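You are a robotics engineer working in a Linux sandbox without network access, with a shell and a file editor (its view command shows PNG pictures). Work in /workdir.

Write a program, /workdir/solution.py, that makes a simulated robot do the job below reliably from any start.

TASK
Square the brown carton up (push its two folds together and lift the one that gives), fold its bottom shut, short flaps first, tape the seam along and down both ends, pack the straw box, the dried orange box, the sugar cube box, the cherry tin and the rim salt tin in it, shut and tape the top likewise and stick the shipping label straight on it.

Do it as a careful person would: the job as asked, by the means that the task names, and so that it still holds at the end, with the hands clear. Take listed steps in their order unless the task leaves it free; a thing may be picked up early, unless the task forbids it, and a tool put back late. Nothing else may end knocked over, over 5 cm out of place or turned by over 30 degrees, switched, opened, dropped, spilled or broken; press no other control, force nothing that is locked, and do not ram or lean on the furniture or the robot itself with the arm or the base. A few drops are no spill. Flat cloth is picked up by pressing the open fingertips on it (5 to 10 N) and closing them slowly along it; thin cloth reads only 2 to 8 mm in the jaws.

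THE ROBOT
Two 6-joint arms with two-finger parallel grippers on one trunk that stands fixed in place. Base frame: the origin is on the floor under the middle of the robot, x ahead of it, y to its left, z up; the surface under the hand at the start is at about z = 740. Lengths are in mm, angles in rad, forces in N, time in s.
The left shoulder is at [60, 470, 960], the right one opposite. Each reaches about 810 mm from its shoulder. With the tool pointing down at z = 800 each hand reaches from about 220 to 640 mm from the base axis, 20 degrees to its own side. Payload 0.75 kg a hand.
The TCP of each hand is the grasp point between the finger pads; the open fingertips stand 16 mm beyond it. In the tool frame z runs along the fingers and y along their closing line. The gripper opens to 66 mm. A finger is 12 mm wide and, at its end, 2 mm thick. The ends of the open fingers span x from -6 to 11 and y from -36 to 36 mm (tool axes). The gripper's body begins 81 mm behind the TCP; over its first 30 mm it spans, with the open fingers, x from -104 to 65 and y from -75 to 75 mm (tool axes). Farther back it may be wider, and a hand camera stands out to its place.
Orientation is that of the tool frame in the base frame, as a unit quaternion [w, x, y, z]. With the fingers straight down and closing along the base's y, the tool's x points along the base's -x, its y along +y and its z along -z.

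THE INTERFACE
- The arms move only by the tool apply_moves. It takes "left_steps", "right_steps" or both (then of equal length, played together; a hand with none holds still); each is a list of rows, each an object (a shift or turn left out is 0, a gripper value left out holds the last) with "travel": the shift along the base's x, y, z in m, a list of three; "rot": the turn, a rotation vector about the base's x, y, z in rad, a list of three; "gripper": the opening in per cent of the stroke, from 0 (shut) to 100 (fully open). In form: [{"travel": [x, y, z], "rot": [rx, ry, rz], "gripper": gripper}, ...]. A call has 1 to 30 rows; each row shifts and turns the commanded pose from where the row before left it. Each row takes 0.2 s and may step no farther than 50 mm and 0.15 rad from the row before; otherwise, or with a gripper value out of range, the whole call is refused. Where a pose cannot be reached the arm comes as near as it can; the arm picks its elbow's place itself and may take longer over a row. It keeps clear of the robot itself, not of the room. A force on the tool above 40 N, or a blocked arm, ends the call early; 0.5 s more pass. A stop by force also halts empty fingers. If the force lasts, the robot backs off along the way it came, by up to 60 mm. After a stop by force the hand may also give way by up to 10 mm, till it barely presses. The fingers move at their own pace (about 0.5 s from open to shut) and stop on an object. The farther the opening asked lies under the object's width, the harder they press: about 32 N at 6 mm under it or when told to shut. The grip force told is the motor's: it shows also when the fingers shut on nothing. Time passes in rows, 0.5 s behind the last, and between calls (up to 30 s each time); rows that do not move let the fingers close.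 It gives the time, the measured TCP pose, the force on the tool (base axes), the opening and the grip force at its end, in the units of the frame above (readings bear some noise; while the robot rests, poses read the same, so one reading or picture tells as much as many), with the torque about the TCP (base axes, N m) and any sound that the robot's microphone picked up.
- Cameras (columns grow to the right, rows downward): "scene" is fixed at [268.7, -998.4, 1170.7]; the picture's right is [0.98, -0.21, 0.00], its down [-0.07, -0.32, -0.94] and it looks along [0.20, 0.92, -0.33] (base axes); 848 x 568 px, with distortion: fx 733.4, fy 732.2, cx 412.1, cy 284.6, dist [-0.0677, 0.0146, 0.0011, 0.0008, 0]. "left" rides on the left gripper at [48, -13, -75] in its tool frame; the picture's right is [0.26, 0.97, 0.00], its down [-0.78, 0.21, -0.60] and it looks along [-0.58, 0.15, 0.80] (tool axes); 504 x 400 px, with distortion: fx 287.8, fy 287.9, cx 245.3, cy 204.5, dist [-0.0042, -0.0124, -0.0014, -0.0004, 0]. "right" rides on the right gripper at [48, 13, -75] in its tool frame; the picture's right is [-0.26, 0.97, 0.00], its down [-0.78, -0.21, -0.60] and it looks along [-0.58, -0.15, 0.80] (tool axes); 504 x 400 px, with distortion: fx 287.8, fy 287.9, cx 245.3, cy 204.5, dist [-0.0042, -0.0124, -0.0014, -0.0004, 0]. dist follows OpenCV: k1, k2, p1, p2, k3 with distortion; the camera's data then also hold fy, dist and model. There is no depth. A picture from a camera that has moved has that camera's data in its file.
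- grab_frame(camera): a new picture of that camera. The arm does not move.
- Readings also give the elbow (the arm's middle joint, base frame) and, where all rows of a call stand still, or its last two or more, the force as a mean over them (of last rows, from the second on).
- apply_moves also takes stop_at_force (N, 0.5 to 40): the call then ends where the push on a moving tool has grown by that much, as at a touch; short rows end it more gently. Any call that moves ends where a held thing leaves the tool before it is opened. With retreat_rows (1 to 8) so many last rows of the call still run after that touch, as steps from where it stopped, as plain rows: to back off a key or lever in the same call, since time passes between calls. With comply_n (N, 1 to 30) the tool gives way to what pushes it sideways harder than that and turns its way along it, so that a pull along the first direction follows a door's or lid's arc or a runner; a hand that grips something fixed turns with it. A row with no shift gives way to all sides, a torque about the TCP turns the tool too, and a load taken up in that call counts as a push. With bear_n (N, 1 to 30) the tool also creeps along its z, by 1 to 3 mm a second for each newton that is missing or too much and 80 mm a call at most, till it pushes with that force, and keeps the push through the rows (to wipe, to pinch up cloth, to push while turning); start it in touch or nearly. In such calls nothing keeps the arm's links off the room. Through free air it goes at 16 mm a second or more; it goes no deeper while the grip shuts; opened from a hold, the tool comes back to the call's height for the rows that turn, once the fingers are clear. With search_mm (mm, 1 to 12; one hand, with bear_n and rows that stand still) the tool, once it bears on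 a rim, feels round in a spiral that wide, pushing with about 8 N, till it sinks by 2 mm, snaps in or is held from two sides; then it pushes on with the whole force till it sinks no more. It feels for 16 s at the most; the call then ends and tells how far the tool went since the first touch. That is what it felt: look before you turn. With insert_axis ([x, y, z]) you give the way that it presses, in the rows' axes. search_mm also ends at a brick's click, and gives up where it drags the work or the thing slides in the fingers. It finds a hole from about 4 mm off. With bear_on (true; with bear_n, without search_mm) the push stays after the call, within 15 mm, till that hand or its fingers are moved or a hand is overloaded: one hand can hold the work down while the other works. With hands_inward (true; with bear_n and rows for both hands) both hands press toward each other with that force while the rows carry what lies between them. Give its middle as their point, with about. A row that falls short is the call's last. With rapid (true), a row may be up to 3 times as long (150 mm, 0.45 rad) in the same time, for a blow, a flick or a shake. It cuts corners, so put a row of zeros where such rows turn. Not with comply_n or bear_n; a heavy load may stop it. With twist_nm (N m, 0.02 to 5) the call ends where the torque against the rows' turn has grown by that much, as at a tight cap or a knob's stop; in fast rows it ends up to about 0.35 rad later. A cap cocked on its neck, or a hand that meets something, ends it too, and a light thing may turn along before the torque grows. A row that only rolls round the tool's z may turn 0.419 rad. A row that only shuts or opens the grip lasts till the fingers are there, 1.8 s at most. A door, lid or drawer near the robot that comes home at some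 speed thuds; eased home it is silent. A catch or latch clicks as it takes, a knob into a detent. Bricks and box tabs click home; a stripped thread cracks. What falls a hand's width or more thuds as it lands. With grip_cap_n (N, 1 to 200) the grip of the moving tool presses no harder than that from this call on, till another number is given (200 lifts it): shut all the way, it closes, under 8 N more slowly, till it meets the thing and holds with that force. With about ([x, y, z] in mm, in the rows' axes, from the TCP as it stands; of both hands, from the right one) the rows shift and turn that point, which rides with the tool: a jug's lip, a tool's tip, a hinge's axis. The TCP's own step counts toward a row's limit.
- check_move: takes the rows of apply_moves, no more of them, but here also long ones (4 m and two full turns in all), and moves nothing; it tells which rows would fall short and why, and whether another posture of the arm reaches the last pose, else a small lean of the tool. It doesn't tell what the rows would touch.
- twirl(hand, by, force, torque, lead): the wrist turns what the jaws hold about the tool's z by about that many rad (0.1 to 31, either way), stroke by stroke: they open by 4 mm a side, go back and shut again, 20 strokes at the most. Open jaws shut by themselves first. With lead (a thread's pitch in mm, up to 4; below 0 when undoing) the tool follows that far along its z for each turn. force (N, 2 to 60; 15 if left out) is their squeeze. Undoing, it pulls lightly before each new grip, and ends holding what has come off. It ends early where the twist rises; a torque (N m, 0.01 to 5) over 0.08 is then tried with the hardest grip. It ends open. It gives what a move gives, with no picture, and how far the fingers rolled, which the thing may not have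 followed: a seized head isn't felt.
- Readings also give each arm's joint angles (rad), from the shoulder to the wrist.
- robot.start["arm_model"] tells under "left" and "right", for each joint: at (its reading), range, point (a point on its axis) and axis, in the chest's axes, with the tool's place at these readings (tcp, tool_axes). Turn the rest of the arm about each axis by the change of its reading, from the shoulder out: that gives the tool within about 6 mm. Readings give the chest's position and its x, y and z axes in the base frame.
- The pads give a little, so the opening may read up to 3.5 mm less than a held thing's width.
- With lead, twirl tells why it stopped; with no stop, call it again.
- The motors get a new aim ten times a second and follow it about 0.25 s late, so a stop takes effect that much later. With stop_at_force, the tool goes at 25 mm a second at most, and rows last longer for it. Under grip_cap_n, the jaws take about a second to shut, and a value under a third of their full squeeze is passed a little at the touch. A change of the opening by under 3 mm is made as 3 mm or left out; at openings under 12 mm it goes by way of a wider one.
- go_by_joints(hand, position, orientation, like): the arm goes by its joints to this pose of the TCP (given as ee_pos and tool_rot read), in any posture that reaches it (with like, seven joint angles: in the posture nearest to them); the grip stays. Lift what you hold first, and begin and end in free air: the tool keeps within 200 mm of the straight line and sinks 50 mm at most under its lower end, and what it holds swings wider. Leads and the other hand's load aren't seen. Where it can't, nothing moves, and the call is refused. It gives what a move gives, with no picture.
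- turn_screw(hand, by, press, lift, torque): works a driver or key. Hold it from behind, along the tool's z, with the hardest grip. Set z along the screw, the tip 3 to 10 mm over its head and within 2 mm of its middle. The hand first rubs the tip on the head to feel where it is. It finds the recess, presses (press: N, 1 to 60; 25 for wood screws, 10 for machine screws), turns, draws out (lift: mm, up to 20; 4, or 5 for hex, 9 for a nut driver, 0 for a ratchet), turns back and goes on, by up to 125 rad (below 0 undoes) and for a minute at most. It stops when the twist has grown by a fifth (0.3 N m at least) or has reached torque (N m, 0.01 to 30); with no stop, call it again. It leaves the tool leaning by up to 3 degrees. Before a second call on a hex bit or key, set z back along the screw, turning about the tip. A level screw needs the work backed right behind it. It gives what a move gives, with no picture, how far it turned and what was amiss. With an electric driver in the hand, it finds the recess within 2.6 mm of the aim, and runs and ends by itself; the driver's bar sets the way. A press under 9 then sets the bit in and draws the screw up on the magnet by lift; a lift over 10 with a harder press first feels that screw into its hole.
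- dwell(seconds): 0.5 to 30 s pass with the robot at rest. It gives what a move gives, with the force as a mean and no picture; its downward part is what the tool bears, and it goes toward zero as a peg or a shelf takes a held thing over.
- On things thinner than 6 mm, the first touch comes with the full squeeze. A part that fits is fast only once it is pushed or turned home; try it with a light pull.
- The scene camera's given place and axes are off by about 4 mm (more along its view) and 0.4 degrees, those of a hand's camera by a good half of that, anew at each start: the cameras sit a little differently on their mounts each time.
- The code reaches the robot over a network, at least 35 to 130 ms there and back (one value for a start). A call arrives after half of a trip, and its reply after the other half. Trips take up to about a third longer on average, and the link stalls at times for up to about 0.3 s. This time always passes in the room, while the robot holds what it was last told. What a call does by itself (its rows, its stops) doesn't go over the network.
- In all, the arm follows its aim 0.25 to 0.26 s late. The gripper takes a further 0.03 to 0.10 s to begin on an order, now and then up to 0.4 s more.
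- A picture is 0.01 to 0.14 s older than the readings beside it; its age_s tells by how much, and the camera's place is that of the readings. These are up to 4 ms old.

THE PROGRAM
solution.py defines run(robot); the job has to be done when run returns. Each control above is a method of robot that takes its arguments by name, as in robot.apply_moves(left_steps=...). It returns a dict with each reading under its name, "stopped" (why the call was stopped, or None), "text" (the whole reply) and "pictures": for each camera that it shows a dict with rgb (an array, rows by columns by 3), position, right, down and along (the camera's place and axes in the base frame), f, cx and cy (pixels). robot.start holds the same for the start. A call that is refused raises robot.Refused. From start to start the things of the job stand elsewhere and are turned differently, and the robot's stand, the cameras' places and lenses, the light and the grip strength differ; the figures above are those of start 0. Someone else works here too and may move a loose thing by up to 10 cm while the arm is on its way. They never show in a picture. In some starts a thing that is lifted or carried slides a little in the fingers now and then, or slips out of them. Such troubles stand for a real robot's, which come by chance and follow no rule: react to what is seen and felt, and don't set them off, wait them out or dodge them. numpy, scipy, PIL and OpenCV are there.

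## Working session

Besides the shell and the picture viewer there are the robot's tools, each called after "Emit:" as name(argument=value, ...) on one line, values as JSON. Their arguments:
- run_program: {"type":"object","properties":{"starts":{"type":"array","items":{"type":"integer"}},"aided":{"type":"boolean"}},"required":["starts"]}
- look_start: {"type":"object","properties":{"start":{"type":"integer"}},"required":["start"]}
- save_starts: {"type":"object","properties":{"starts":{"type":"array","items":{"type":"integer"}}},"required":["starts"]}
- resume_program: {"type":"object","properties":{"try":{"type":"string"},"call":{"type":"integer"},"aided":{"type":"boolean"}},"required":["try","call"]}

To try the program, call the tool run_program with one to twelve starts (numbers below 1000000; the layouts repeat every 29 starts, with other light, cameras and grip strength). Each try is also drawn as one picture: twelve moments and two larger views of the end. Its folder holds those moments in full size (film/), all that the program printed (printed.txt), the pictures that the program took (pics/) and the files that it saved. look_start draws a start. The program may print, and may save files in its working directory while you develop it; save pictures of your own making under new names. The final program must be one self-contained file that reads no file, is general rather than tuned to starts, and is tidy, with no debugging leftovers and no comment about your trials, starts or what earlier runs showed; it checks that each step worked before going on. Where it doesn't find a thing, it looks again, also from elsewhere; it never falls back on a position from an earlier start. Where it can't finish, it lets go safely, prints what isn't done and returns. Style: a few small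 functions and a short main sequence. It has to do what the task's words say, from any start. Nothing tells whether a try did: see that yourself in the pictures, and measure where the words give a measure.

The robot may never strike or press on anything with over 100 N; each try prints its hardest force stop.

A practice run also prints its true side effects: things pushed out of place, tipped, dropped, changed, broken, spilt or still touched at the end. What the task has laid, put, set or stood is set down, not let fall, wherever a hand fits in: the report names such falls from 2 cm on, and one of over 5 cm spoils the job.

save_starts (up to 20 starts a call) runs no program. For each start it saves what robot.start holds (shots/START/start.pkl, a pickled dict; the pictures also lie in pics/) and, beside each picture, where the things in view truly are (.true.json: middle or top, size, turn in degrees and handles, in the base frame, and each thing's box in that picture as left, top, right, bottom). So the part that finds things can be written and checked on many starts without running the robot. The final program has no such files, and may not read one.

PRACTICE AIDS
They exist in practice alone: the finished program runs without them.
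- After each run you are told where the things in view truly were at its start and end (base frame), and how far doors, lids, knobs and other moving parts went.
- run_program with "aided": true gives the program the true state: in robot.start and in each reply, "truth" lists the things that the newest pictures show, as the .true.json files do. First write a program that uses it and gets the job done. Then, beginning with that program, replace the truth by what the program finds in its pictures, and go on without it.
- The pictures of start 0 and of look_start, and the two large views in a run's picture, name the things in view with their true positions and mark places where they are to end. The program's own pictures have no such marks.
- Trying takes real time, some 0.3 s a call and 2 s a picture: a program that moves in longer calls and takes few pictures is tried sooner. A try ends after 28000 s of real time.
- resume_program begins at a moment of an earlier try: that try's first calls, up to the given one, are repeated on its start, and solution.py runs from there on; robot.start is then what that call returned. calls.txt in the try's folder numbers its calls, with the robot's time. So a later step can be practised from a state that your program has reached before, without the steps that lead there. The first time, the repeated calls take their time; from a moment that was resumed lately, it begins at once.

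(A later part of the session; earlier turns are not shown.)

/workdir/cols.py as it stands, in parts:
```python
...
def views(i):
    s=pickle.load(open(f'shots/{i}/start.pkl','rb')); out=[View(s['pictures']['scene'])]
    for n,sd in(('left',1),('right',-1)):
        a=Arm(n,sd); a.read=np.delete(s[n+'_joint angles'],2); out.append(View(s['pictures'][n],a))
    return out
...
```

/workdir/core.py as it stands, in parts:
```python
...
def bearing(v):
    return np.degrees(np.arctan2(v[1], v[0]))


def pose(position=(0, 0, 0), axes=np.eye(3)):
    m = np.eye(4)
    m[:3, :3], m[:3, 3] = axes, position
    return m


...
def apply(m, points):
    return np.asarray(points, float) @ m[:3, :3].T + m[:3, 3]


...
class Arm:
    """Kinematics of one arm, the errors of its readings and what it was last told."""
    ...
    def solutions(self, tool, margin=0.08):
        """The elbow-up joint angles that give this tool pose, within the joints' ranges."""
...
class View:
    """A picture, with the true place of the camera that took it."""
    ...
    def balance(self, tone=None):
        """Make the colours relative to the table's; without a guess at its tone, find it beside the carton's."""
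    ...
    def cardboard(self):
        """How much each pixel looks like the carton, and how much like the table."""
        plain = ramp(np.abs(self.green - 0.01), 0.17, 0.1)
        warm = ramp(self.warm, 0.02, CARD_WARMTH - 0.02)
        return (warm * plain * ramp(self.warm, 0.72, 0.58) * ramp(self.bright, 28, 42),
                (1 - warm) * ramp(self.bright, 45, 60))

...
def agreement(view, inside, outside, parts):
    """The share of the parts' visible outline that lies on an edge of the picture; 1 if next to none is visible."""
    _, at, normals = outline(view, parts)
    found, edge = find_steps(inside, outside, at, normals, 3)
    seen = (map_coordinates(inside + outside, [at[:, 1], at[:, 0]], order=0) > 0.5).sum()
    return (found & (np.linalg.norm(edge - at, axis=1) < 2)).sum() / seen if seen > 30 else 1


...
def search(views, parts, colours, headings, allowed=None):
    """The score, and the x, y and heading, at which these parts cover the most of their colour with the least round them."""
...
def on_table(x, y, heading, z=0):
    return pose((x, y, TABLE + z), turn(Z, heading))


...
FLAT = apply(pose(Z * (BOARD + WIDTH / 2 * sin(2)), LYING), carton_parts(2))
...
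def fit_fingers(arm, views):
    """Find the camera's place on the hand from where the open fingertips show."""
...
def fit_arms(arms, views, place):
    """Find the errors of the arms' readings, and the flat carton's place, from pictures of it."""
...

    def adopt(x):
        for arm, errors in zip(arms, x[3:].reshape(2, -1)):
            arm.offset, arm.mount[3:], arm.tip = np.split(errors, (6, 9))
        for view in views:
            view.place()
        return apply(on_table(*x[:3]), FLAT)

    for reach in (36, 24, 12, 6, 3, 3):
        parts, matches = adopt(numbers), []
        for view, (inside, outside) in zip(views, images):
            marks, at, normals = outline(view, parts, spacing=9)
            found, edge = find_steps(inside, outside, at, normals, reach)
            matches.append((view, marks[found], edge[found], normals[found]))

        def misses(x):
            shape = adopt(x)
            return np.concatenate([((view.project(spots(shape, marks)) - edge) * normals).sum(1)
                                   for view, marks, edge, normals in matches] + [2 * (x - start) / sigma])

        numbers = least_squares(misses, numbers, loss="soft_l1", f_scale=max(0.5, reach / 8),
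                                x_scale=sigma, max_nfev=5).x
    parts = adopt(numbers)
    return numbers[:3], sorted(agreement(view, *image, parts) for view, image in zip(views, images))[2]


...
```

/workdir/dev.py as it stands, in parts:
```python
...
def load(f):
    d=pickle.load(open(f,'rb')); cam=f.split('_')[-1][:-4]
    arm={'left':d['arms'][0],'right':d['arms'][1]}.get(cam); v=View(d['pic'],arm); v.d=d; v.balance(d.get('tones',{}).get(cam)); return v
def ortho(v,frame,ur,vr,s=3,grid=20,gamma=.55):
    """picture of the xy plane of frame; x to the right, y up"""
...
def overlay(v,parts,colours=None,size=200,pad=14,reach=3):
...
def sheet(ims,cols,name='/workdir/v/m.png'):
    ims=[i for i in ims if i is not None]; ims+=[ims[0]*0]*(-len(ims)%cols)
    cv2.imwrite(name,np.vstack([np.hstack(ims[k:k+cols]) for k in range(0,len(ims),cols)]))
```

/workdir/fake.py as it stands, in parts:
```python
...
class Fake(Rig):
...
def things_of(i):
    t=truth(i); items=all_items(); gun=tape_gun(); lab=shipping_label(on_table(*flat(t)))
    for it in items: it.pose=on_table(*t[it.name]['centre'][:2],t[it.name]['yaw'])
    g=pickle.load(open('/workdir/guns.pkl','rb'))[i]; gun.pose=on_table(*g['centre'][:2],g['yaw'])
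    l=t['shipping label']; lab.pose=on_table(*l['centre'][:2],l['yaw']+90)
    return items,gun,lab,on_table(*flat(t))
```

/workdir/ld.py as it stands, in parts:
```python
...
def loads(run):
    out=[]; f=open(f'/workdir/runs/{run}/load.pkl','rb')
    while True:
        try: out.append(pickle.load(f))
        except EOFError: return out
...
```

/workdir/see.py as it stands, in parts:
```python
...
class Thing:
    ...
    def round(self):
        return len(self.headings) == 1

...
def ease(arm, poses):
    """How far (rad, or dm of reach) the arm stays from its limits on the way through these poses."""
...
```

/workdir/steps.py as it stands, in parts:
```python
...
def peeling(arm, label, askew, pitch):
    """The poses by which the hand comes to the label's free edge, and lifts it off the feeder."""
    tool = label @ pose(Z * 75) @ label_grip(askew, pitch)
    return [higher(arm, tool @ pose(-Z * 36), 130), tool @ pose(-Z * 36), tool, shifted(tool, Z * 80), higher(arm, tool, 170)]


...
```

```bash
cd /workdir; cat t23.py | head -20; cat > t36.py <<'E'
from fake import *
from job import *
g=Fake(26); right=g.right; left=g.left
for i in range(29):
    items,gun,lab,fl=things_of(i)
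    print(i,np.round(lab.pose[:2,3]),round(bearing(lab.pose[:3,0])),end=' | ')
    for askew in (-45,-30,-15,0,15,30):
        w=peeling(right,lab.pose,askew,20)
        print(askew,'%.2f'%ease(right,w),'q6 %.2f'%(right.solutions(w[2],-1)[0][5] if right.solutions(w[2],-1) else 9),end='  ')
    print()
E
python3 t36.py
```

```text
from fake import *
from job import *
g=Fake(0); L,R=g.arms
G=pose((-52,-16,-4),turn(Y,-45)@turn(X,180))
def stroke(c,beta):
    grip=pose((-52,-16,-4),turn(Y,-beta)@turn(X,180)); clear=min(55,c[2,3]+ON_BOTTOM-TABLE-135)
    return [taping(c,grip,*s) for s in [(-END-22,clear,14),(-END-16,55,10),(-END,8,12),(-108,-12,16),(-60,-12,20),(0,-12,28),(110,-12,52),(END+10,26,55),(END,68,55),(END+22,58,40),(END+20,-35,38)]]
import functools
@functools.cache
def reach(x,y,h):
    r=1;f=1
    for z in(ON_FLAPS,ON_BOTTOM):
        c=standing(x,y,h,z)
        for beta in(40,50): r=min(r,ease(R,stroke(c,beta)))
        f=min(f,ease(R,wedge(R,c)),ease(L,dragging(L,c,90)),ease(R,dragging(R,c,-40)),ease(L,[holding_seam(c,50)]))
    return r,f
if __name__=='__main__':
  for x in(340,375,410,445,470):
    for y in(-70,-40,-10,20):
        print(x,y,' '.join('%d:%5.2f/%5.2f'%(h,*reach(x,y,h)) for h in(45,52,60,68,76,85)))
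0 [ 565. -505.] 0 | -45 0.38 q6 -2.15  -30 0.51 q6 -1.94  -15 0.28 q6 -1.74  0 0.07 q6 -1.54  15 0.56 q6 -1.32  30 0.57 q6 -1.09  
1 [ 454. -432.] 2 | -45 0.47 q6 -1.97  -30 0.49 q6 -1.77  -15 0.31 q6 -1.59  0 0.04 q6 -1.54  15 0.26 q6 -1.56  30 0.41 q6 -1.44  
2 [ 565. -455.] 0 | -45 0.35 q6 -2.22  -30 0.45 q6 -2.01  -15 0.49 q6 -1.78  0 -1.00 q6 -1.58  15 0.39 q6 -1.38  30 0.59 q6 -1.16  
3 [ 515. -455.] 0 | -45 0.41 q6 -2.10  -30 0.49 q6 -1.90  -15 0.47 q6 -1.70  0 -1.00 q6 -1.57  15 0.40 q6 -1.45  30 0.60 q6 -1.27  
4 [ 603. -524.] -19 | -45 0.21 q6 -2.46  -30 0.31 q6 -2.26  -15 0.45 q6 -2.01  0 0.39 q6 -1.72  15 -1.00 q6 -1.46  30 0.49 q6 -1.22  
5 [ 615. -415.] -13 | -45 0.15 q6 -2.56  -30 0.25 q6 -2.36  -15 0.38 q6 -2.11  0 0.48 q6 -1.81  15 0.04 q6 -1.52  30 0.30 q6 -1.27  
6 [ 442. -594.] 34 | -45 0.28 q6 -1.89  -30 0.45 q6 -1.75  -15 0.66 q6 -1.48  0 0.61 q6 -1.21  15 0.53 q6 -1.01  30 0.39 q6 -0.86  
7 [ 465. -455.] 0 | -45 0.46 q6 -1.98  -30 0.50 q6 -1.78  -15 0.32 q6 -1.61  0 -1.00 q6 -1.56  15 0.30 q6 -1.54  30 0.46 q6 -1.40  
8 [ 515. -455.] 0 | -45 0.41 q6 -2.10  -30 0.49 q6 -1.90  -15 0.47 q6 -1.70  0 -1.00 q6 -1.57  15 0.40 q6 -1.45  30 0.60 q6 -1.27  
9 [ 615. -355.] 0 | -45 0.18 q6 -2.50  -30 0.28 q6 -2.30  -15 0.44 q6 -2.03  0 0.33 q6 -1.73  15 0.04 q6 -1.43  30 0.52 q6 -1.17  
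10 [ 515. -455.] 0 | -45 0.41 q6 -2.10  -30 0.49 q6 -1.90  -15 0.47 q6 -1.70  0 -1.00 q6 -1.57  15 0.40 q6 -1.45  30 0.60 q6 -1.27  
11 [ 564. -554.] 32 | -45 -1.00 q6 -1.83  -30 0.36 q6 -1.65  -15 0.61 q6 -1.38  0 0.55 q6 -1.08  15 0.45 q6 -0.84  30 0.31 q6 -0.65  
12 [ 386. -570.] -25 | -45 0.51 q6 -1.90  -30 0.41 q6 -1.68  -15 0.24 q6 -1.44  0 -1.00 q6 -1.39  15 -1.00 q6 -1.65  30 0.22 q6 -1.65  
13 [ 470. -509.] -7 | -45 0.45 q6 -1.99  -30 0.50 q6 -1.79  -15 0.34 q6 -1.62  0 -1.00 q6 -1.56  15 0.32 q6 -1.52  30 0.48 q6 -1.37  
14 [ 565. -505.] 0 | -45 0.38 q6 -2.15  -30 0.51 q6 -1.94  -15 0.28 q6 -1.74  0 0.07 q6 -1.54  15 0.56 q6 -1.32  30 0.57 q6 -1.09  
15 [ 565. -505.] 0 | -45 0.38 q6 -2.15  -30 0.51 q6 -1.94  -15 0.28 q6 -1.74  0 0.07 q6 -1.54  15 0.56 q6 -1.32  30 0.57 q6 -1.09  
16 [ 390. -481.] -34 | -45 0.41 q6 -2.11  -30 0.56 q6 -1.97  -15 0.55 q6 -1.75  0 0.36 q6 -1.47  15 0.18 q6 -1.20  30 -1.00 q6 -1.26  
17 [ 478. -448.] 8 | -45 0.47 q6 -1.92  -30 0.44 q6 -1.74  -15 0.27 q6 -1.63  0 0.13 q6 -1.59  15 0.41 q6 -1.48  30 0.60 q6 -1.28  
18 [ 565. -505.] 0 | -45 0.38 q6 -2.15  -30 0.51 q6 -1.94  -15 0.28 q6 -1.74  0 0.07 q6 -1.54  15 0.56 q6 -1.32  30 0.57 q6 -1.09  
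19 [ 465. -555.] 0 | -45 0.51 q6 -1.83  -30 0.34 q6 -1.69  -15 -1.00 q6 -1.65  0 0.32 q6 -1.61  15 0.49 q6 -1.43  30 0.62 q6 -1.21  
20 [ 565. -505.] 0 | -45 0.38 q6 -2.15  -30 0.51 q6 -1.94  -15 0.28 q6 -1.74  0 0.07 q6 -1.54  15 0.56 q6 -1.32  30 0.57 q6 -1.09  
21 [ 502. -482.] -26 | -45 0.35 q6 -2.31  -30 0.41 q6 -2.14  -15 0.49 q6 -1.91  0 0.53 q6 -1.66  15 0.28 q6 -1.48  30 0.09 q6 -1.40  
22 [ 553. -491.] 5 | -45 0.42 q6 -2.08  -30 0.57 q6 -1.88  -15 0.16 q6 -1.70  0 0.20 q6 -1.52  15 0.64 q6 -1.31  30 0.57 q6 -1.07  
23 [ 407. -463.] -18 | -45 0.51 q6 -2.04  -30 0.52 q6 -1.85  -15 0.40 q6 -1.60  0 0.21 q6 -1.36  15 -1.00 q6 -1.37  30 -1.00 q6 -1.61  
24 [ 411. -461.] 29 | -45 -1.00 q6 -1.55  -30 -1.00 q6 -1.75  -15 0.18 q6 -1.86  0 0.37 q6 -1.65  15 0.56 q6 -1.38  30 0.61 q6 -1.16  
25 [ 557. -450.] 9 | -45 0.41 q6 -2.10  -30 0.56 q6 -1.90  -15 0.19 q6 -1.71  0 0.17 q6 -1.53  15 0.62 q6 -1.31  30 0.57 q6 -1.07  
26 [ 538. -546.] 33 | -45 -1.00 q6 -1.82  -30 0.39 q6 -1.68  -15 0.63 q6 -1.43  0 0.58 q6 -1.14  15 0.49 q6 -0.90  30 0.36 q6 -0.72  
27 [ 515. -455.] 0 | -45 0.41 q6 -2.10  -30 0.49 q6 -1.90  -15 0.47 q6 -1.70  0 -1.00 q6 -1.57  15 0.40 q6 -1.45  30 0.60 q6 -1.27  
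28 [ 496. -475.] -28 | -45 0.36 q6 -2.32  -30 0.42 q6 -2.15  -15 0.49 q6 -1.94  0 0.55 q6 -1.68  15 0.39 q6 -1.48  30 -1.00 q6 -1.40  
```

```bash
cd /workdir; grep -h "shippi seen" runs/097_start*/log.txt | cut -c1-150; grep -h "tape g seen" runs/097_start*/log.txt | awk 'NR%5==1' | cut -c1-150; grep -h "survey agree" runs/09[4-7]_start*/log.txt | tr '\n' ' '
```

```text
#65 shippi seen true [454.0, -432.0, 815.0] -88.0 tilt 0  est [ 454.6 -435.2    1.2] score 0.89 m 0.59
#589 shippi seen true [454.0, -432.0, 815.0] -88.0 tilt 0  est [ 454.7 -435.     1.2] score 0.89 m 0.57
#65 shippi seen true [616.0, -415.0, 815.0] -103.0 tilt 0  est [ 616.6 -411.6  -12.2] score 0.86 m 0.92
#557 shippi seen true [616.0, -415.0, 815.0] -103.0 tilt 0  est [ 616.6 -412.1  -12.2] score 0.89 m 0.83
#65 shippi seen true [465.0, -455.0, 815.0] -90.0 tilt 0  est [ 466.5 -455.5   -0.1] score 0.88 m 0.54
#563 shippi seen true [465.0, -455.0, 815.0] -90.0 tilt 0  est [ 466.7 -456.    -0.1] score 0.90 m 0.69
#65 shippi seen true [615.0, -355.0, 815.0] -90.0 tilt 0  est [ 611.2 -355.8   -0.5] score 0.91 m 0.38
#65 shippi seen true [564.0, -554.0, 815.0] -58.0 tilt 0  est [ 569.8 -550.1   32.9] score 0.85 m 0.95
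#587 shippi seen true [564.0, -554.0, 815.0] -58.0 tilt 0  est [ 570.2 -549.3   33. ] score 0.87 m 0.95
#69 shippi seen true [390.0, -481.0, 815.0] -124.0 tilt 0  est [ 385.9 -487.1  -34.2] score 0.87 m 0.62
#583 shippi seen true [390.0, -481.0, 815.0] -124.0 tilt 0  est [ 387.4 -487.8  -34.1] score 0.86 m 0.65
#71 shippi seen true [478.0, -448.0, 815.0] -82.0 tilt 0  est [ 475.7 -450.4    8. ] score 0.87 m 0.91
#630 shippi seen true [478.0, -448.0, 815.0] -82.0 tilt 0  est [ 475.8 -450.2    8. ] score 0.86 m 0.89
#66 shippi seen true [502.0, -482.0, 815.0] -116.0 tilt 0  est [ 496.6 -480.9  -25.5] score 0.86 m 0.92
#574 shippi seen true [502.0, -482.0, 815.0] -116.0 tilt 0  est [ 496.4 -481.   -25.6] score 0.86 m 0.92
#66 shippi seen true [411.0, -461.0, 815.0] -61.0 tilt 0  est [ 412.1 -461.5   28.8] score 0.87 m 0.53
#546 shippi seen true [411.0, -461.0, 815.0] -61.0 tilt 0  est [ 412.5 -463.    28.9] score 0.87 m 0.60
#65 shippi seen true [558.0, -450.0, 815.0] -80.0 tilt 0  est [ 552.  -452.6    9. ] score 0.89 m 0.86
#719 shippi seen true [558.0, -450.0, 815.0] -80.0 tilt 0  est [ 551.8 -453.2    8.9] score 0.89 m 0.82
#122 shippi seen true [538.0, -546.0, 815.0] -57.0 tilt 0  est [ 532.4 -552.7   33. ] score 0.88 m 0.71
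#602 shippi seen true [538.0, -546.0, 815.0] -57.0 tilt 0  est [ 531.5 -554.8   33. ] score 0.87 m 0.67
#611 shippi seen true [538.0, -546.0, 815.0] -57.0 tilt 0  est [ 531.5 -552.9   33.2] score 0.89 m 0.76
#620 shippi seen true [538.0, -546.0, 815.0] -57.0 tilt 0  est [ 532.3 -553.3   33.1] score 0.88 m 0.84
#67 shippi seen true [496.0, -475.0, 815.0] -118.0 tilt 0  est [ 493.9 -474.   -28. ] score 0.87 m 0.59
#557 shippi seen true [496.0, -475.0, 815.0] -118.0 tilt 0  est [ 494.4 -474.8  -28.3] score 0.88 m 0.65
#63 tape g seen true [591.0, -234.0, 769.0] 1.0 tilt 0  est [ 592.2 -236.2   -0.1] score 0.93 m 0.98
#63 tape g seen true [493.0, -229.0, 769.0] -6.0 tilt 0  est [ 493.8 -227.    -4.9] score 0.89 m 0.98
#63 tape g seen true [414.0, -313.0, 769.0] 5.0 tilt 0  est [ 416.3 -313.6    5.1] score 0.90 m 1.00
#63 tape g seen true [564.0, -213.0, 769.0] 5.0 tilt 0  est [ 559.5 -213.3    4.3] score 0.90 m 0.99
#270 tape g seen true [468.0, -335.0, 769.0] 1.0 tilt 0 STALE est [ 471.5 -330.     2. ] score 0.89 m 0.94
#308 tape g seen true [465.0, -305.0, 769.0] 3.0 tilt 0 STALE est [ 467.  -309.3    2.3] score 0.89 m 0.99
#354 tape g seen true [525.0, -239.0, 769.0] -9.0 tilt 0 STALE est [ 523.5 -240.4   -8.6] score 0.87 m 0.94
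#272 tape g seen true [528.0, -292.0, 769.0] -11.0 tilt 0 STALE est [ 521.5 -290.5  -11. ] score 0.90 m 0.97
#273 tape g seen true [438.0, -250.0, 769.0] 8.0 tilt 0 STALE est [ 439.6 -248.9    8.5] score 0.89 m 0.98
#299 tape g seen true [571.0, -265.0, 769.0] -6.0 tilt 0 STALE est [ 566.1 -266.    -7.1] score 0.89 m 0.98
#112 tape g seen true [507.0, -328.0, 769.0] 4.0 tilt 0  est [ 504.5 -332.7    4.5] score 0.92 m 0.96
#65 tape g seen true [420.0, -276.0, 769.0] -2.0 tilt 0  est [ 419.8 -275.7   -1.8] score 0.88 m 0.99
survey agreement 0.93 survey agreement 0.92 survey agreement 0.85 survey agreement 0.91 survey agreement 0.93 survey agreement 0.93 survey agreement 0.93 survey agreement 0.96 survey agreement 0.93 survey agreement 0.91 survey agreement 0.94 survey agreement 0.95 survey agreement 0.93 survey agreement 0.9 survey agreement 0.94 survey agreement 0.75 survey agreement 0.76 survey agreement 0.65 survey agreement 0.84 survey agreement 0.93 survey agreement 0.83 survey agreement 0.92 survey agreement 0.52 survey agreement 0.8 survey agreement 0.85 
```

```bash
cd /workdir; cat > t37.py <<'E'
from fake import *
from job import *
import pickle,sys
S=pickle.load(open(f'runs/{sys.argv[1]}/marks.pkl','rb')); d=pickle.loads(S[sys.argv[2]]); b=d['mem']['bench']
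print(b.label.pose, bearing(b.label.pose[:3,0]), bearing(b.gun.pose[:3,0]), [round(bearing(i.pose[:3,0])) for i in b.items])
print([np.round(np.degrees(a.offset),1) for a in d['arms']])
E
python3 t37.py 097_start84 taped2; head -30 runs/097_start84/log.txt | cut -c1-180; ls runs/097_start84 | head -80
```

```text
[[  -0.84    0.54    0.    532.43]
 [  -0.54   -0.84    0.   -552.66]
 [   0.      0.      1.    740.  ]
 [   0.      0.      0.      1.  ]] -146.99302246920357 -3.3643192149287433 [58, 72, -44, 0, 180]
[array([-0.4, -0.4, -0.2,  2.3,  0.9,  0.2]), array([-0.2, -0.4,  0.5, -1.2,  1.1,  2.5])]
survey agreement 0.52
Trying again, as the pictures of the flat carton do not agree.
survey agreement 0.8
#100 straw  seen true [358.0, 253.0, 753.0] 58.0 tilt 0  est [355.4 249.9  57.7] score 0.57 m 0.57
#102 dried  seen true [547.0, 423.0, 757.0] 72.0 tilt 0  est [547.5 421.   71.2] score 0.69 m 0.59
#104 sugar  seen true [471.0, 248.0, 755.0] 136.0 tilt 0  est [470.8 244.9 -44.9] score 0.70 m 0.69
#108 cherry seen true [355.0, 371.0, 760.0] 2.0 tilt 0  est [353.3 369.5   3.4] score 0.34 m 0.33
#110 rim sa seen true [643.0, 206.0, 754.0] 165.0 tilt 0  est [647. 199.   0.] score 0.87 m 0.94
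#112 tape g seen true [507.0, -328.0, 769.0] 4.0 tilt 0  est [ 504.5 -332.7    4.5] score 0.92 m 0.96
#122 shippi seen true [538.0, -546.0, 815.0] -57.0 tilt 0  est [ 532.4 -552.7   33. ] score 0.88 m 0.71
taping (np.float64(410.0), -70, 60) 0.25
== mark bench at call 122
#125 rim sa seen true [643.0, 206.0, 754.0] 165.0 tilt 0  est [642.  201.8   3.4] score 0.66 m 0.93
#131 rim sa gripped true [644.0, 206.0, 754.0] 165.0 tilt 0  w 52.2 e [ 0.8 -1.   2. ] F [-12.   4.   3.] held [642.8 200.8 756. ]
#133 rim sa lifted true [644.0, 207.0, 976.0] 165.0 tilt 0  w 51.9 e [-0.4 -1.  -1.1] F [-1.  0. -7.] held [641.5 200.7 977.9]
#138 rim sa over true [457.0, 349.0, 781.0] -14.0 tilt 1  w 51.9 e [-0.3  0.4 -0.9] F [14. -5. -6.]
#139 rim sa down true [444.0, 362.0, 756.0] -14.0 tilt 1  w 51.9 e [1.9 0.3 1.6] F [ 7. -4. -2.]
#141 rim sa left true [445.0, 363.0, 754.0] -14.0 tilt 0  w 65.8 e [1.3 0.4 1.1] F [14. -6.  0.]
== mark cleared at call 144
#147 located [381.7 -72.5 745.5] -14.5 sq 1.3 [] m 0.85 | #147  front [405.0, 15.0, 742.0] -104.0 0 in [361.0, 26.0, 828.0] -104.0 lw=2.0 rw=2.0
#157 down -1.1000000000000005 front [405.0, 20.0, 743.0] -104.0 1 in [361.0, 29.0, 830.0] -104.0 lw=2.0 rw=2.0
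#160 25 front [414.0, 22.0, 742.0] -105.0 0 in [371.0, 33.0, 829.0] -105.0 lw=21.4 rw=21.4
#161 35 front [414.0, 23.0, 742.0] -104.0 0 in [370.0, 34.0, 829.0] -104.0 lw=32.4 rw=32.4
#161  l p[458 147 760] e[ 5.5  6.  -0.5] er[ 0.2 -0.1  0.3] F[12  7 -7] w0.0 q[0.5 0.8 1.5 0.5 0.8 1.5]
#161  r p[ 379 -233  863] e[ 3.8 -1.9  5.7] er[-0.3 -1.2  0.9] F[ -5 -15   0] w66.1 q[ 0.6  0.1  2.2  0.5  0.3 -2.1]
apart 8.045401872257674
#163 85 front [412.0, 22.0, 744.0] -104.0 1 in [369.0, 31.0, 831.0] -104.0 lw=86.0 rw=86.0
#163  r p[ 407 -108  945] e[ 4.4 -0.2 14. ] er[ 1.2 -1.7 -0.3] F[-4 -9 10] w65.2 q[ 0.8  0.2  1.8  0.1  0.6 -1.6]
#165 back front [411.0, 22.0, 743.0] -105.0 1 in [368.0, 32.0, 830.0] -105.0 lw=36.6 rw=36.6
#170 located [386.5 -57.5 781.4] -15.2 sq 26.4 [] m 0.89 | #170  front [408.0, 19.0, 742.0] -105.0 0 in [365.0, 30.0, 828.0] -105.0 lw=27.6 rw=27.6
calls.txt
film
film.png
load.pkl
log.txt
marks.pkl
p_004_left.pkl
p_004_left.png
p_007_right.pkl
p_007_right.png
p_010_left.pkl
p_010_left.png
p_012_left.pkl
p_012_left.png
p_014_left.pkl
p_014_left.png
p_016_left.pkl
p_016_left.png
p_019_left.pkl
p_019_left.png
p_021_left.pkl
p_021_left.png
p_023_left.pkl
p_023_left.png
p_025_left.pkl
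p_025_left.png
p_028_right.pkl
p_028_right.png
p_030_right.pkl
p_030_right.png
p_032_right.pkl
p_032_right.png
p_035_right.pkl
p_035_right.png
p_037_right.pkl
p_037_right.png
p_039_right.pkl
p_039_right.png
p_041_right.pkl
p_041_right.png
p_043_right.pkl
p_043_right.png
p_047_left.pkl
p_047_left.png
p_051_left.pkl
p_051_left.png
p_054_right.pkl
p_054_right.png
p_057_left.pkl
p_057_left.png
p_059_left.pkl
p_059_left.png
p_061_left.pkl
p_061_left.png
p_063_left.pkl
p_063_left.png
p_066_left.pkl
p_066_left.png
p_068_left.pkl
p_068_left.png
p_070_left.pkl
p_070_left.png
p_072_left.pkl
p_072_left.png
p_075_right.pkl
p_075_right.png
p_077_right.pkl
p_077_right.png
p_079_right.pkl
p_079_right.png
p_082_right.pkl
p_082_right.png
p_084_right.pkl
p_084_right.png
p_086_right.pkl
p_086_right.png
p_088_right.pkl
p_088_right.png
p_090_right.pkl
p_090_right.png
```

```bash
cd /workdir; cat mont.py; python3 mont.py 097_start84 'p_0[0-4]*.png' 5 260; ls t2[0-9].py t3[0-3].py | while read f; do grep -l "fit_arms" $f; done
```

```text
import sys,glob,cv2,numpy as np,os
# mont.py run pattern cols scale
run=sorted(glob.glob(f'/workdir/runs/{sys.argv[1]}*'))[-1] if sys.argv[1]!='last' else sorted(glob.glob('/workdir/runs/*'),key=os.path.getmtime)[-1]
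fs=sorted(sum([glob.glob(f'{run}/{p}') for p in sys.argv[2].split(',')],[])); cols=int(sys.argv[3]); H=int(sys.argv[4])
ims=[]
for f in fs:
    im=cv2.imread(f); s=H/im.shape[0]
    im=cv2.resize(im,None,fx=s,fy=s,interpolation=cv2.INTER_CUBIC if s>1 else cv2.INTER_AREA)
    im=np.clip(255*(im/255.)**.75,0,255).astype(np.uint8)
    cv2.putText(im,os.path.basename(f)[:-4],(5,18),0,.6,(0,255,255),2); ims.append(im)
W=max(i.shape[1] for i in ims)
ims=[np.pad(i,((0,H-i.shape[0]),(0,W-i.shape[1]),(0,0))) for i in ims]
while len(ims)%cols: ims.append(ims[0]*0)
cv2.imwrite('/workdir/v/m.png',np.vstack([np.hstack(ims[i:i+cols]) for i in range(0,len(ims),cols)])); print(run,len(fs))
/workdir/runs/097_start84 19
```

View /workdir/v/m.png

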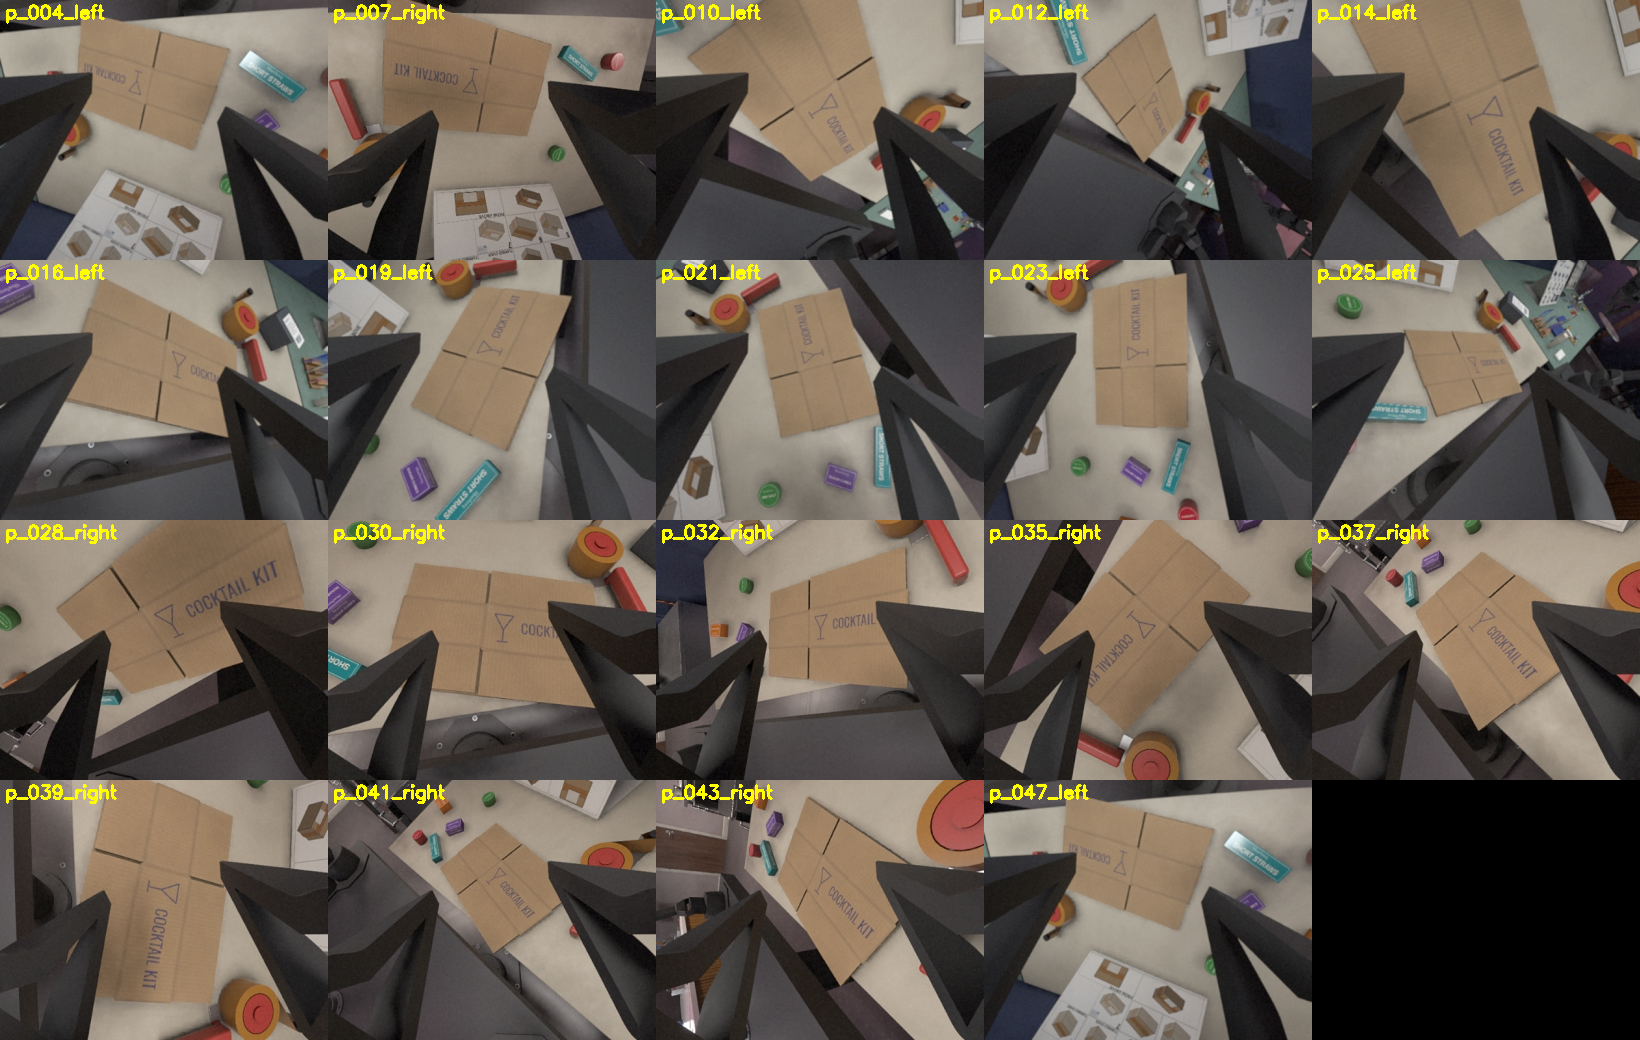

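```bash
cd /workdir; cat > t38.py <<'E'
from dev import *
import glob,core
run=sys.argv[1]; lo,hi=int(sys.argv[2]),int(sys.argv[3])
fs=[f for f in sorted(glob.glob(f'runs/{run}/p_*.pkl')) if lo<=int(f.split('p_')[1][:3])<=hi]
arms=Arm('left',1),Arm('right',-1); views=[]; tones={}
for f in fs:
    d=pickle.load(open(f,'rb')); cam=f.split('_')[-1][:-4]; k=int(cam=='right'); arms[k].read=d['arms'][k].read
    v=View(d['pic'],arms[k]); tones.setdefault(cam,v.balance(tones.get(cam))); views.append(v)
print(tones)
score,place=search(views[:2],FLAT,View.cardboard,range(-45,46,3)); print(score,place)
for a in arms: fit_fingers(a,[v for v in views[:-1] if v.arm is a])
place,ag=fit_arms(arms,views,place); print(place,ag,[np.degrees(a.offset) for a in arms])
parts=apply(on_table(*place),FLAT)
print(np.round([agreement(v,*v.cardboard(),parts) for v in views],2))
sheet([overlay(v,parts,View.cardboard,size=320) for v in views],5)
E
python3 t38.py 097_start84 0 47
```

```text
{'left': array([0.16, 0.02]), 'right': array([0.24, 0.02])}
0.8451573 [392. -44. -12.]
[380.98 -75.59 -14.19] 0.5192307692307693 [array([-0.16, -0.21, -0.17,  2.15,  0.64,  0.17]), array([-0.14,  0.04,  0.05, -1.34,  1.48,  2.05])]
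[0.86 0.79 0.52 0.41 0.4  0.79 0.79 0.61 0.9  0.89 0.79 0.78 0.64 0.72 0.74 0.73 0.58 0.72 0.75]
```

View /workdir/v/m.png

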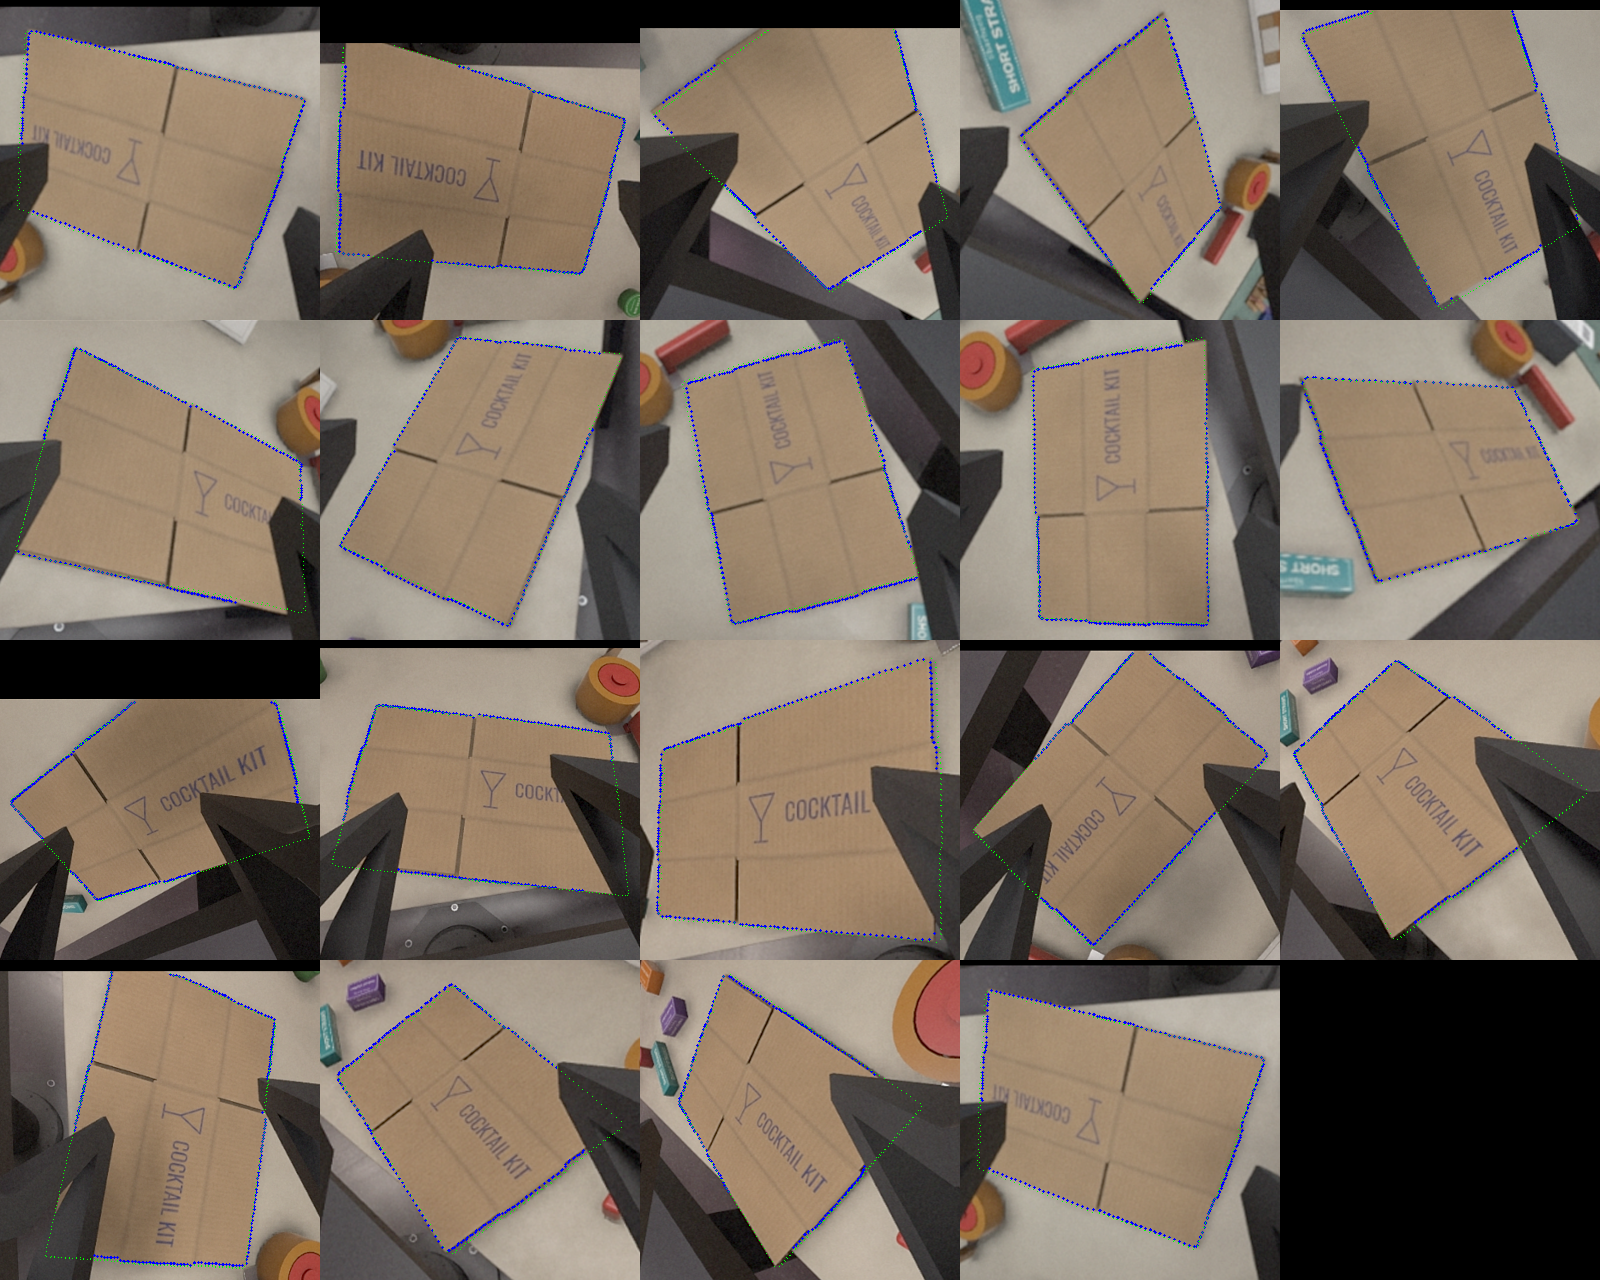

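```bash
cd /workdir; cat > t39.py <<'E'
from dev import *
import glob,core,inspect,time
src=inspect.getsource(core.fit_arms)
def variant(*subs):
    s=src
    for a,b in subs: assert a in s; s=s.replace(a,b)
    G=dict(vars(core)); exec(s,G); return G['fit_arms']
V={'now':core.fit_arms,'more':variant(('(36, 24, 12, 6, 3, 3)','(36, 24, 12, 6, 6, 4, 3, 3)')),'nfev':variant(('max_nfev=5','max_nfev=12'))}
for run in sys.argv[1:]:
  fs=[f for f in sorted(glob.glob(f'runs/{run}/p_*.pkl'))][:19]
  for name,fa in V.items():
    arms=Arm('left',1),Arm('right',-1); views=[]; tones={}
    for f in fs:
        d=pickle.load(open(f,'rb')); cam=f.split('_')[-1][:-4]; k=int(cam=='right'); arms[k].read=d['arms'][k].read
        v=View(d['pic'],arms[k]); tones.setdefault(cam,v.balance(tones.get(cam))); views.append(v)
    score,place=search(views[:2],FLAT,View.cardboard,range(-45,46,3))
    for a in arms: fit_fingers(a,[v for v in views[:-1] if v.arm is a])
    t=time.time(); place,ag=fa(arms,views,place); print(run,name,np.round(place,1),round(ag,2),*[np.round(np.degrees(a.offset),1) for a in arms],*[np.round(a.tip,1) for a in arms],round(time.time()-t,1))
E
OMP_NUM_THREADS=1 python3 t39.py 097_start84 097_start59 097_start67 097_start69 097_start63
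```

```text
097_start84 now [381.  -75.6 -14.2] 0.52 [-0.2 -0.2 -0.2  2.1  0.6  0.2] [-0.1  0.   0.1 -1.3  1.5  2. ] [-0.  -0.1 -0.1] [-0.  -0.3 -0. ] 2.6
097_start84 more [381.  -75.6 -14.2] 0.52 [-0.2 -0.2 -0.2  2.1  0.6  0.2] [-0.1  0.   0.1 -1.3  1.5  2. ] [-0.  -0.1 -0.1] [-0.  -0.3 -0. ] 2.7
097_start84 nfev [381.6 -72.1 -14.9] 0.88 [-0.4 -0.3 -0.3  2.3  0.9 -0.2] [-0.2 -0.1  0.1 -1.2  1.4  2.6] [ 1.  -0.3  0.2] [ 1.7 -2.8  0.2] 5.7
097_start59 now [460.9  39.3   3.7] 0.93 [ 1.3  0.3 -0.4 -3.3 -1.  -1.6] [ 0.  -0.4  0.4 -0.7 -0.7 -2.1] [-0.7 -0.4  2. ] [ 1.2 -3.   0.5] 3.7
097_start59 more [460.9  39.3   3.7] 0.93 [ 1.3  0.3 -0.4 -3.3 -1.  -1.6] [ 0.  -0.4  0.4 -0.7 -0.7 -2.1] [-0.7 -0.3  2. ] [ 1.2 -3.   0.5] 5.0
097_start59 nfev [461.2  39.1   3.7] 0.93 [ 1.3  0.3 -0.5 -3.3 -1.  -1.7] [-0.  -0.4  0.4 -0.7 -0.7 -2.1] [-0.8 -0.2  2.5] [ 1.3 -2.9  0.6] 5.3
097_start67 now [521.   98.3  -0.8] 0.75 [-0.  -1.   1.3  0.6 -0.2 -0.5] [ 0.   0.4 -0.3 -0.   1.  -3.5] [-2.9 -3.1 -0.5] [ 1.9 -0.  -4.6] 3.7
097_start67 more [521.1  98.3  -0.8] 0.75 [-0.  -1.   1.3  0.6 -0.2 -0.5] [ 0.   0.4 -0.3 -0.   1.  -3.5] [-2.9 -3.1 -0.5] [ 1.8 -0.  -4.5] 4.9
097_start67 nfev [521.1  98.3  -0.8] 0.76 [ 0.  -1.   1.3  0.6 -0.2 -0.5] [ 0.   0.5 -0.3 -0.   1.  -3.5] [-2.6 -3.1 -0.6] [ 1.9 -0.  -4.6] 5.1
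097_start69 now [395.4 -59.8  27.7] 0.76 [-0.9 -0.1  0.6  0.7  0.7 -0.2] [ 0.8 -0.   0.1 -0.2 -1.4  0.9] [ 0.5 -0.8 -3. ] [ 0.5  1.1 -0.6] 6.1
097_start69 more [395.4 -59.8  27.7] 0.76 [-0.9 -0.1  0.5  0.7  0.7 -0.2] [ 0.8 -0.   0.1 -0.2 -1.4  0.9] [ 0.5 -0.8 -3.1] [ 0.5  1.1 -0.6] 6.6
097_start69 nfev [395.4 -59.9  27.7] 0.76 [-0.9 -0.1  0.5  0.7  0.7 -0.2] [ 0.8 -0.   0.1 -0.2 -1.4  0.9] [ 0.5 -0.7 -3.1] [ 0.6  1.1 -0.6] 5.3
097_start63 now [378.2  65.2  15.6] 0.9 [-0.4 -0.   0.   0.7  0.2  0.7] [ 0.4 -0.1  0.3 -0.4 -1.5 -1.3] [-0.5  0.  -1.8] [ 0.1 -0.2 -3.1] 5.5
097_start63 more [378.2  65.2  15.6] 0.9 [-0.4 -0.1  0.   0.7  0.2  0.7] [ 0.4 -0.1  0.3 -0.4 -1.5 -1.3] [-0.5  0.  -1.8] [ 0.2 -0.2 -3.2] 6.7
097_start63 nfev [378.2  65.1  15.6] 0.9 [-0.4 -0.   0.   0.7  0.2  0.7] [ 0.4 -0.1  0.3 -0.4 -1.5 -1.3] [-0.5  0.  -1.8] [ 0.1 -0.2 -3.2] 5.8
```

```bash
cd /workdir; cat > t40.py <<'E'
from dev import *
import glob
v=load('runs/097_start59/p_063_right.pkl')
G=on_table(592.2,-236.2,-0.1,29)
ims=[ortho(v,G@pose(Z*h),(-160,170),(-90,80),4) for h in (20,)]
cv2.imwrite('v/m.png',np.vstack(ims))
E
python3 t40.py; grep -n "taping\|to \[" runs/097_start67/log.txt | cut -c1-150 | head -20
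```

```text
9:taping (np.float64(426.05389994188283), 0, 63) 0.09394146480542873
54:taping (np.float64(426.05389994188283), 0, 63) 0.09394146480542873
88:#266 to [-152   55   11] beta 53 roller -165 47 across -2 psi 12 F 10 -13 e [-1.  2.  4.] #266  front [389.0, -76.0, 876.0] -27.0 90 in [429.0, 1.0
89:#267 to [-148   55   11] beta 52 roller -159 52 across -2 psi 12 F -7 -3 e [ 1. -1. -1.] #267  =
90:#268 to [-148   55   11] beta 53 roller -160 52 across -2 psi 12 F -6 -3 e [ 1. -1.  1.] #268  =
92:#270 to [-136   55   11] beta 53 roller -143 52 across -5 psi 13 F -8 -4 e [ 7. -2.  0.] #270  =
93:#271 to [-136    8   11] beta 53 roller -139 -2 across -7 psi 13 F 5 -11 e [12. -2.  7.] #271  =
106:Stopped, as the right arm cannot reach [ 442.   22. 1034.]. Not done: shutting and taping the bottom; turning the carton upright; packing the five
```

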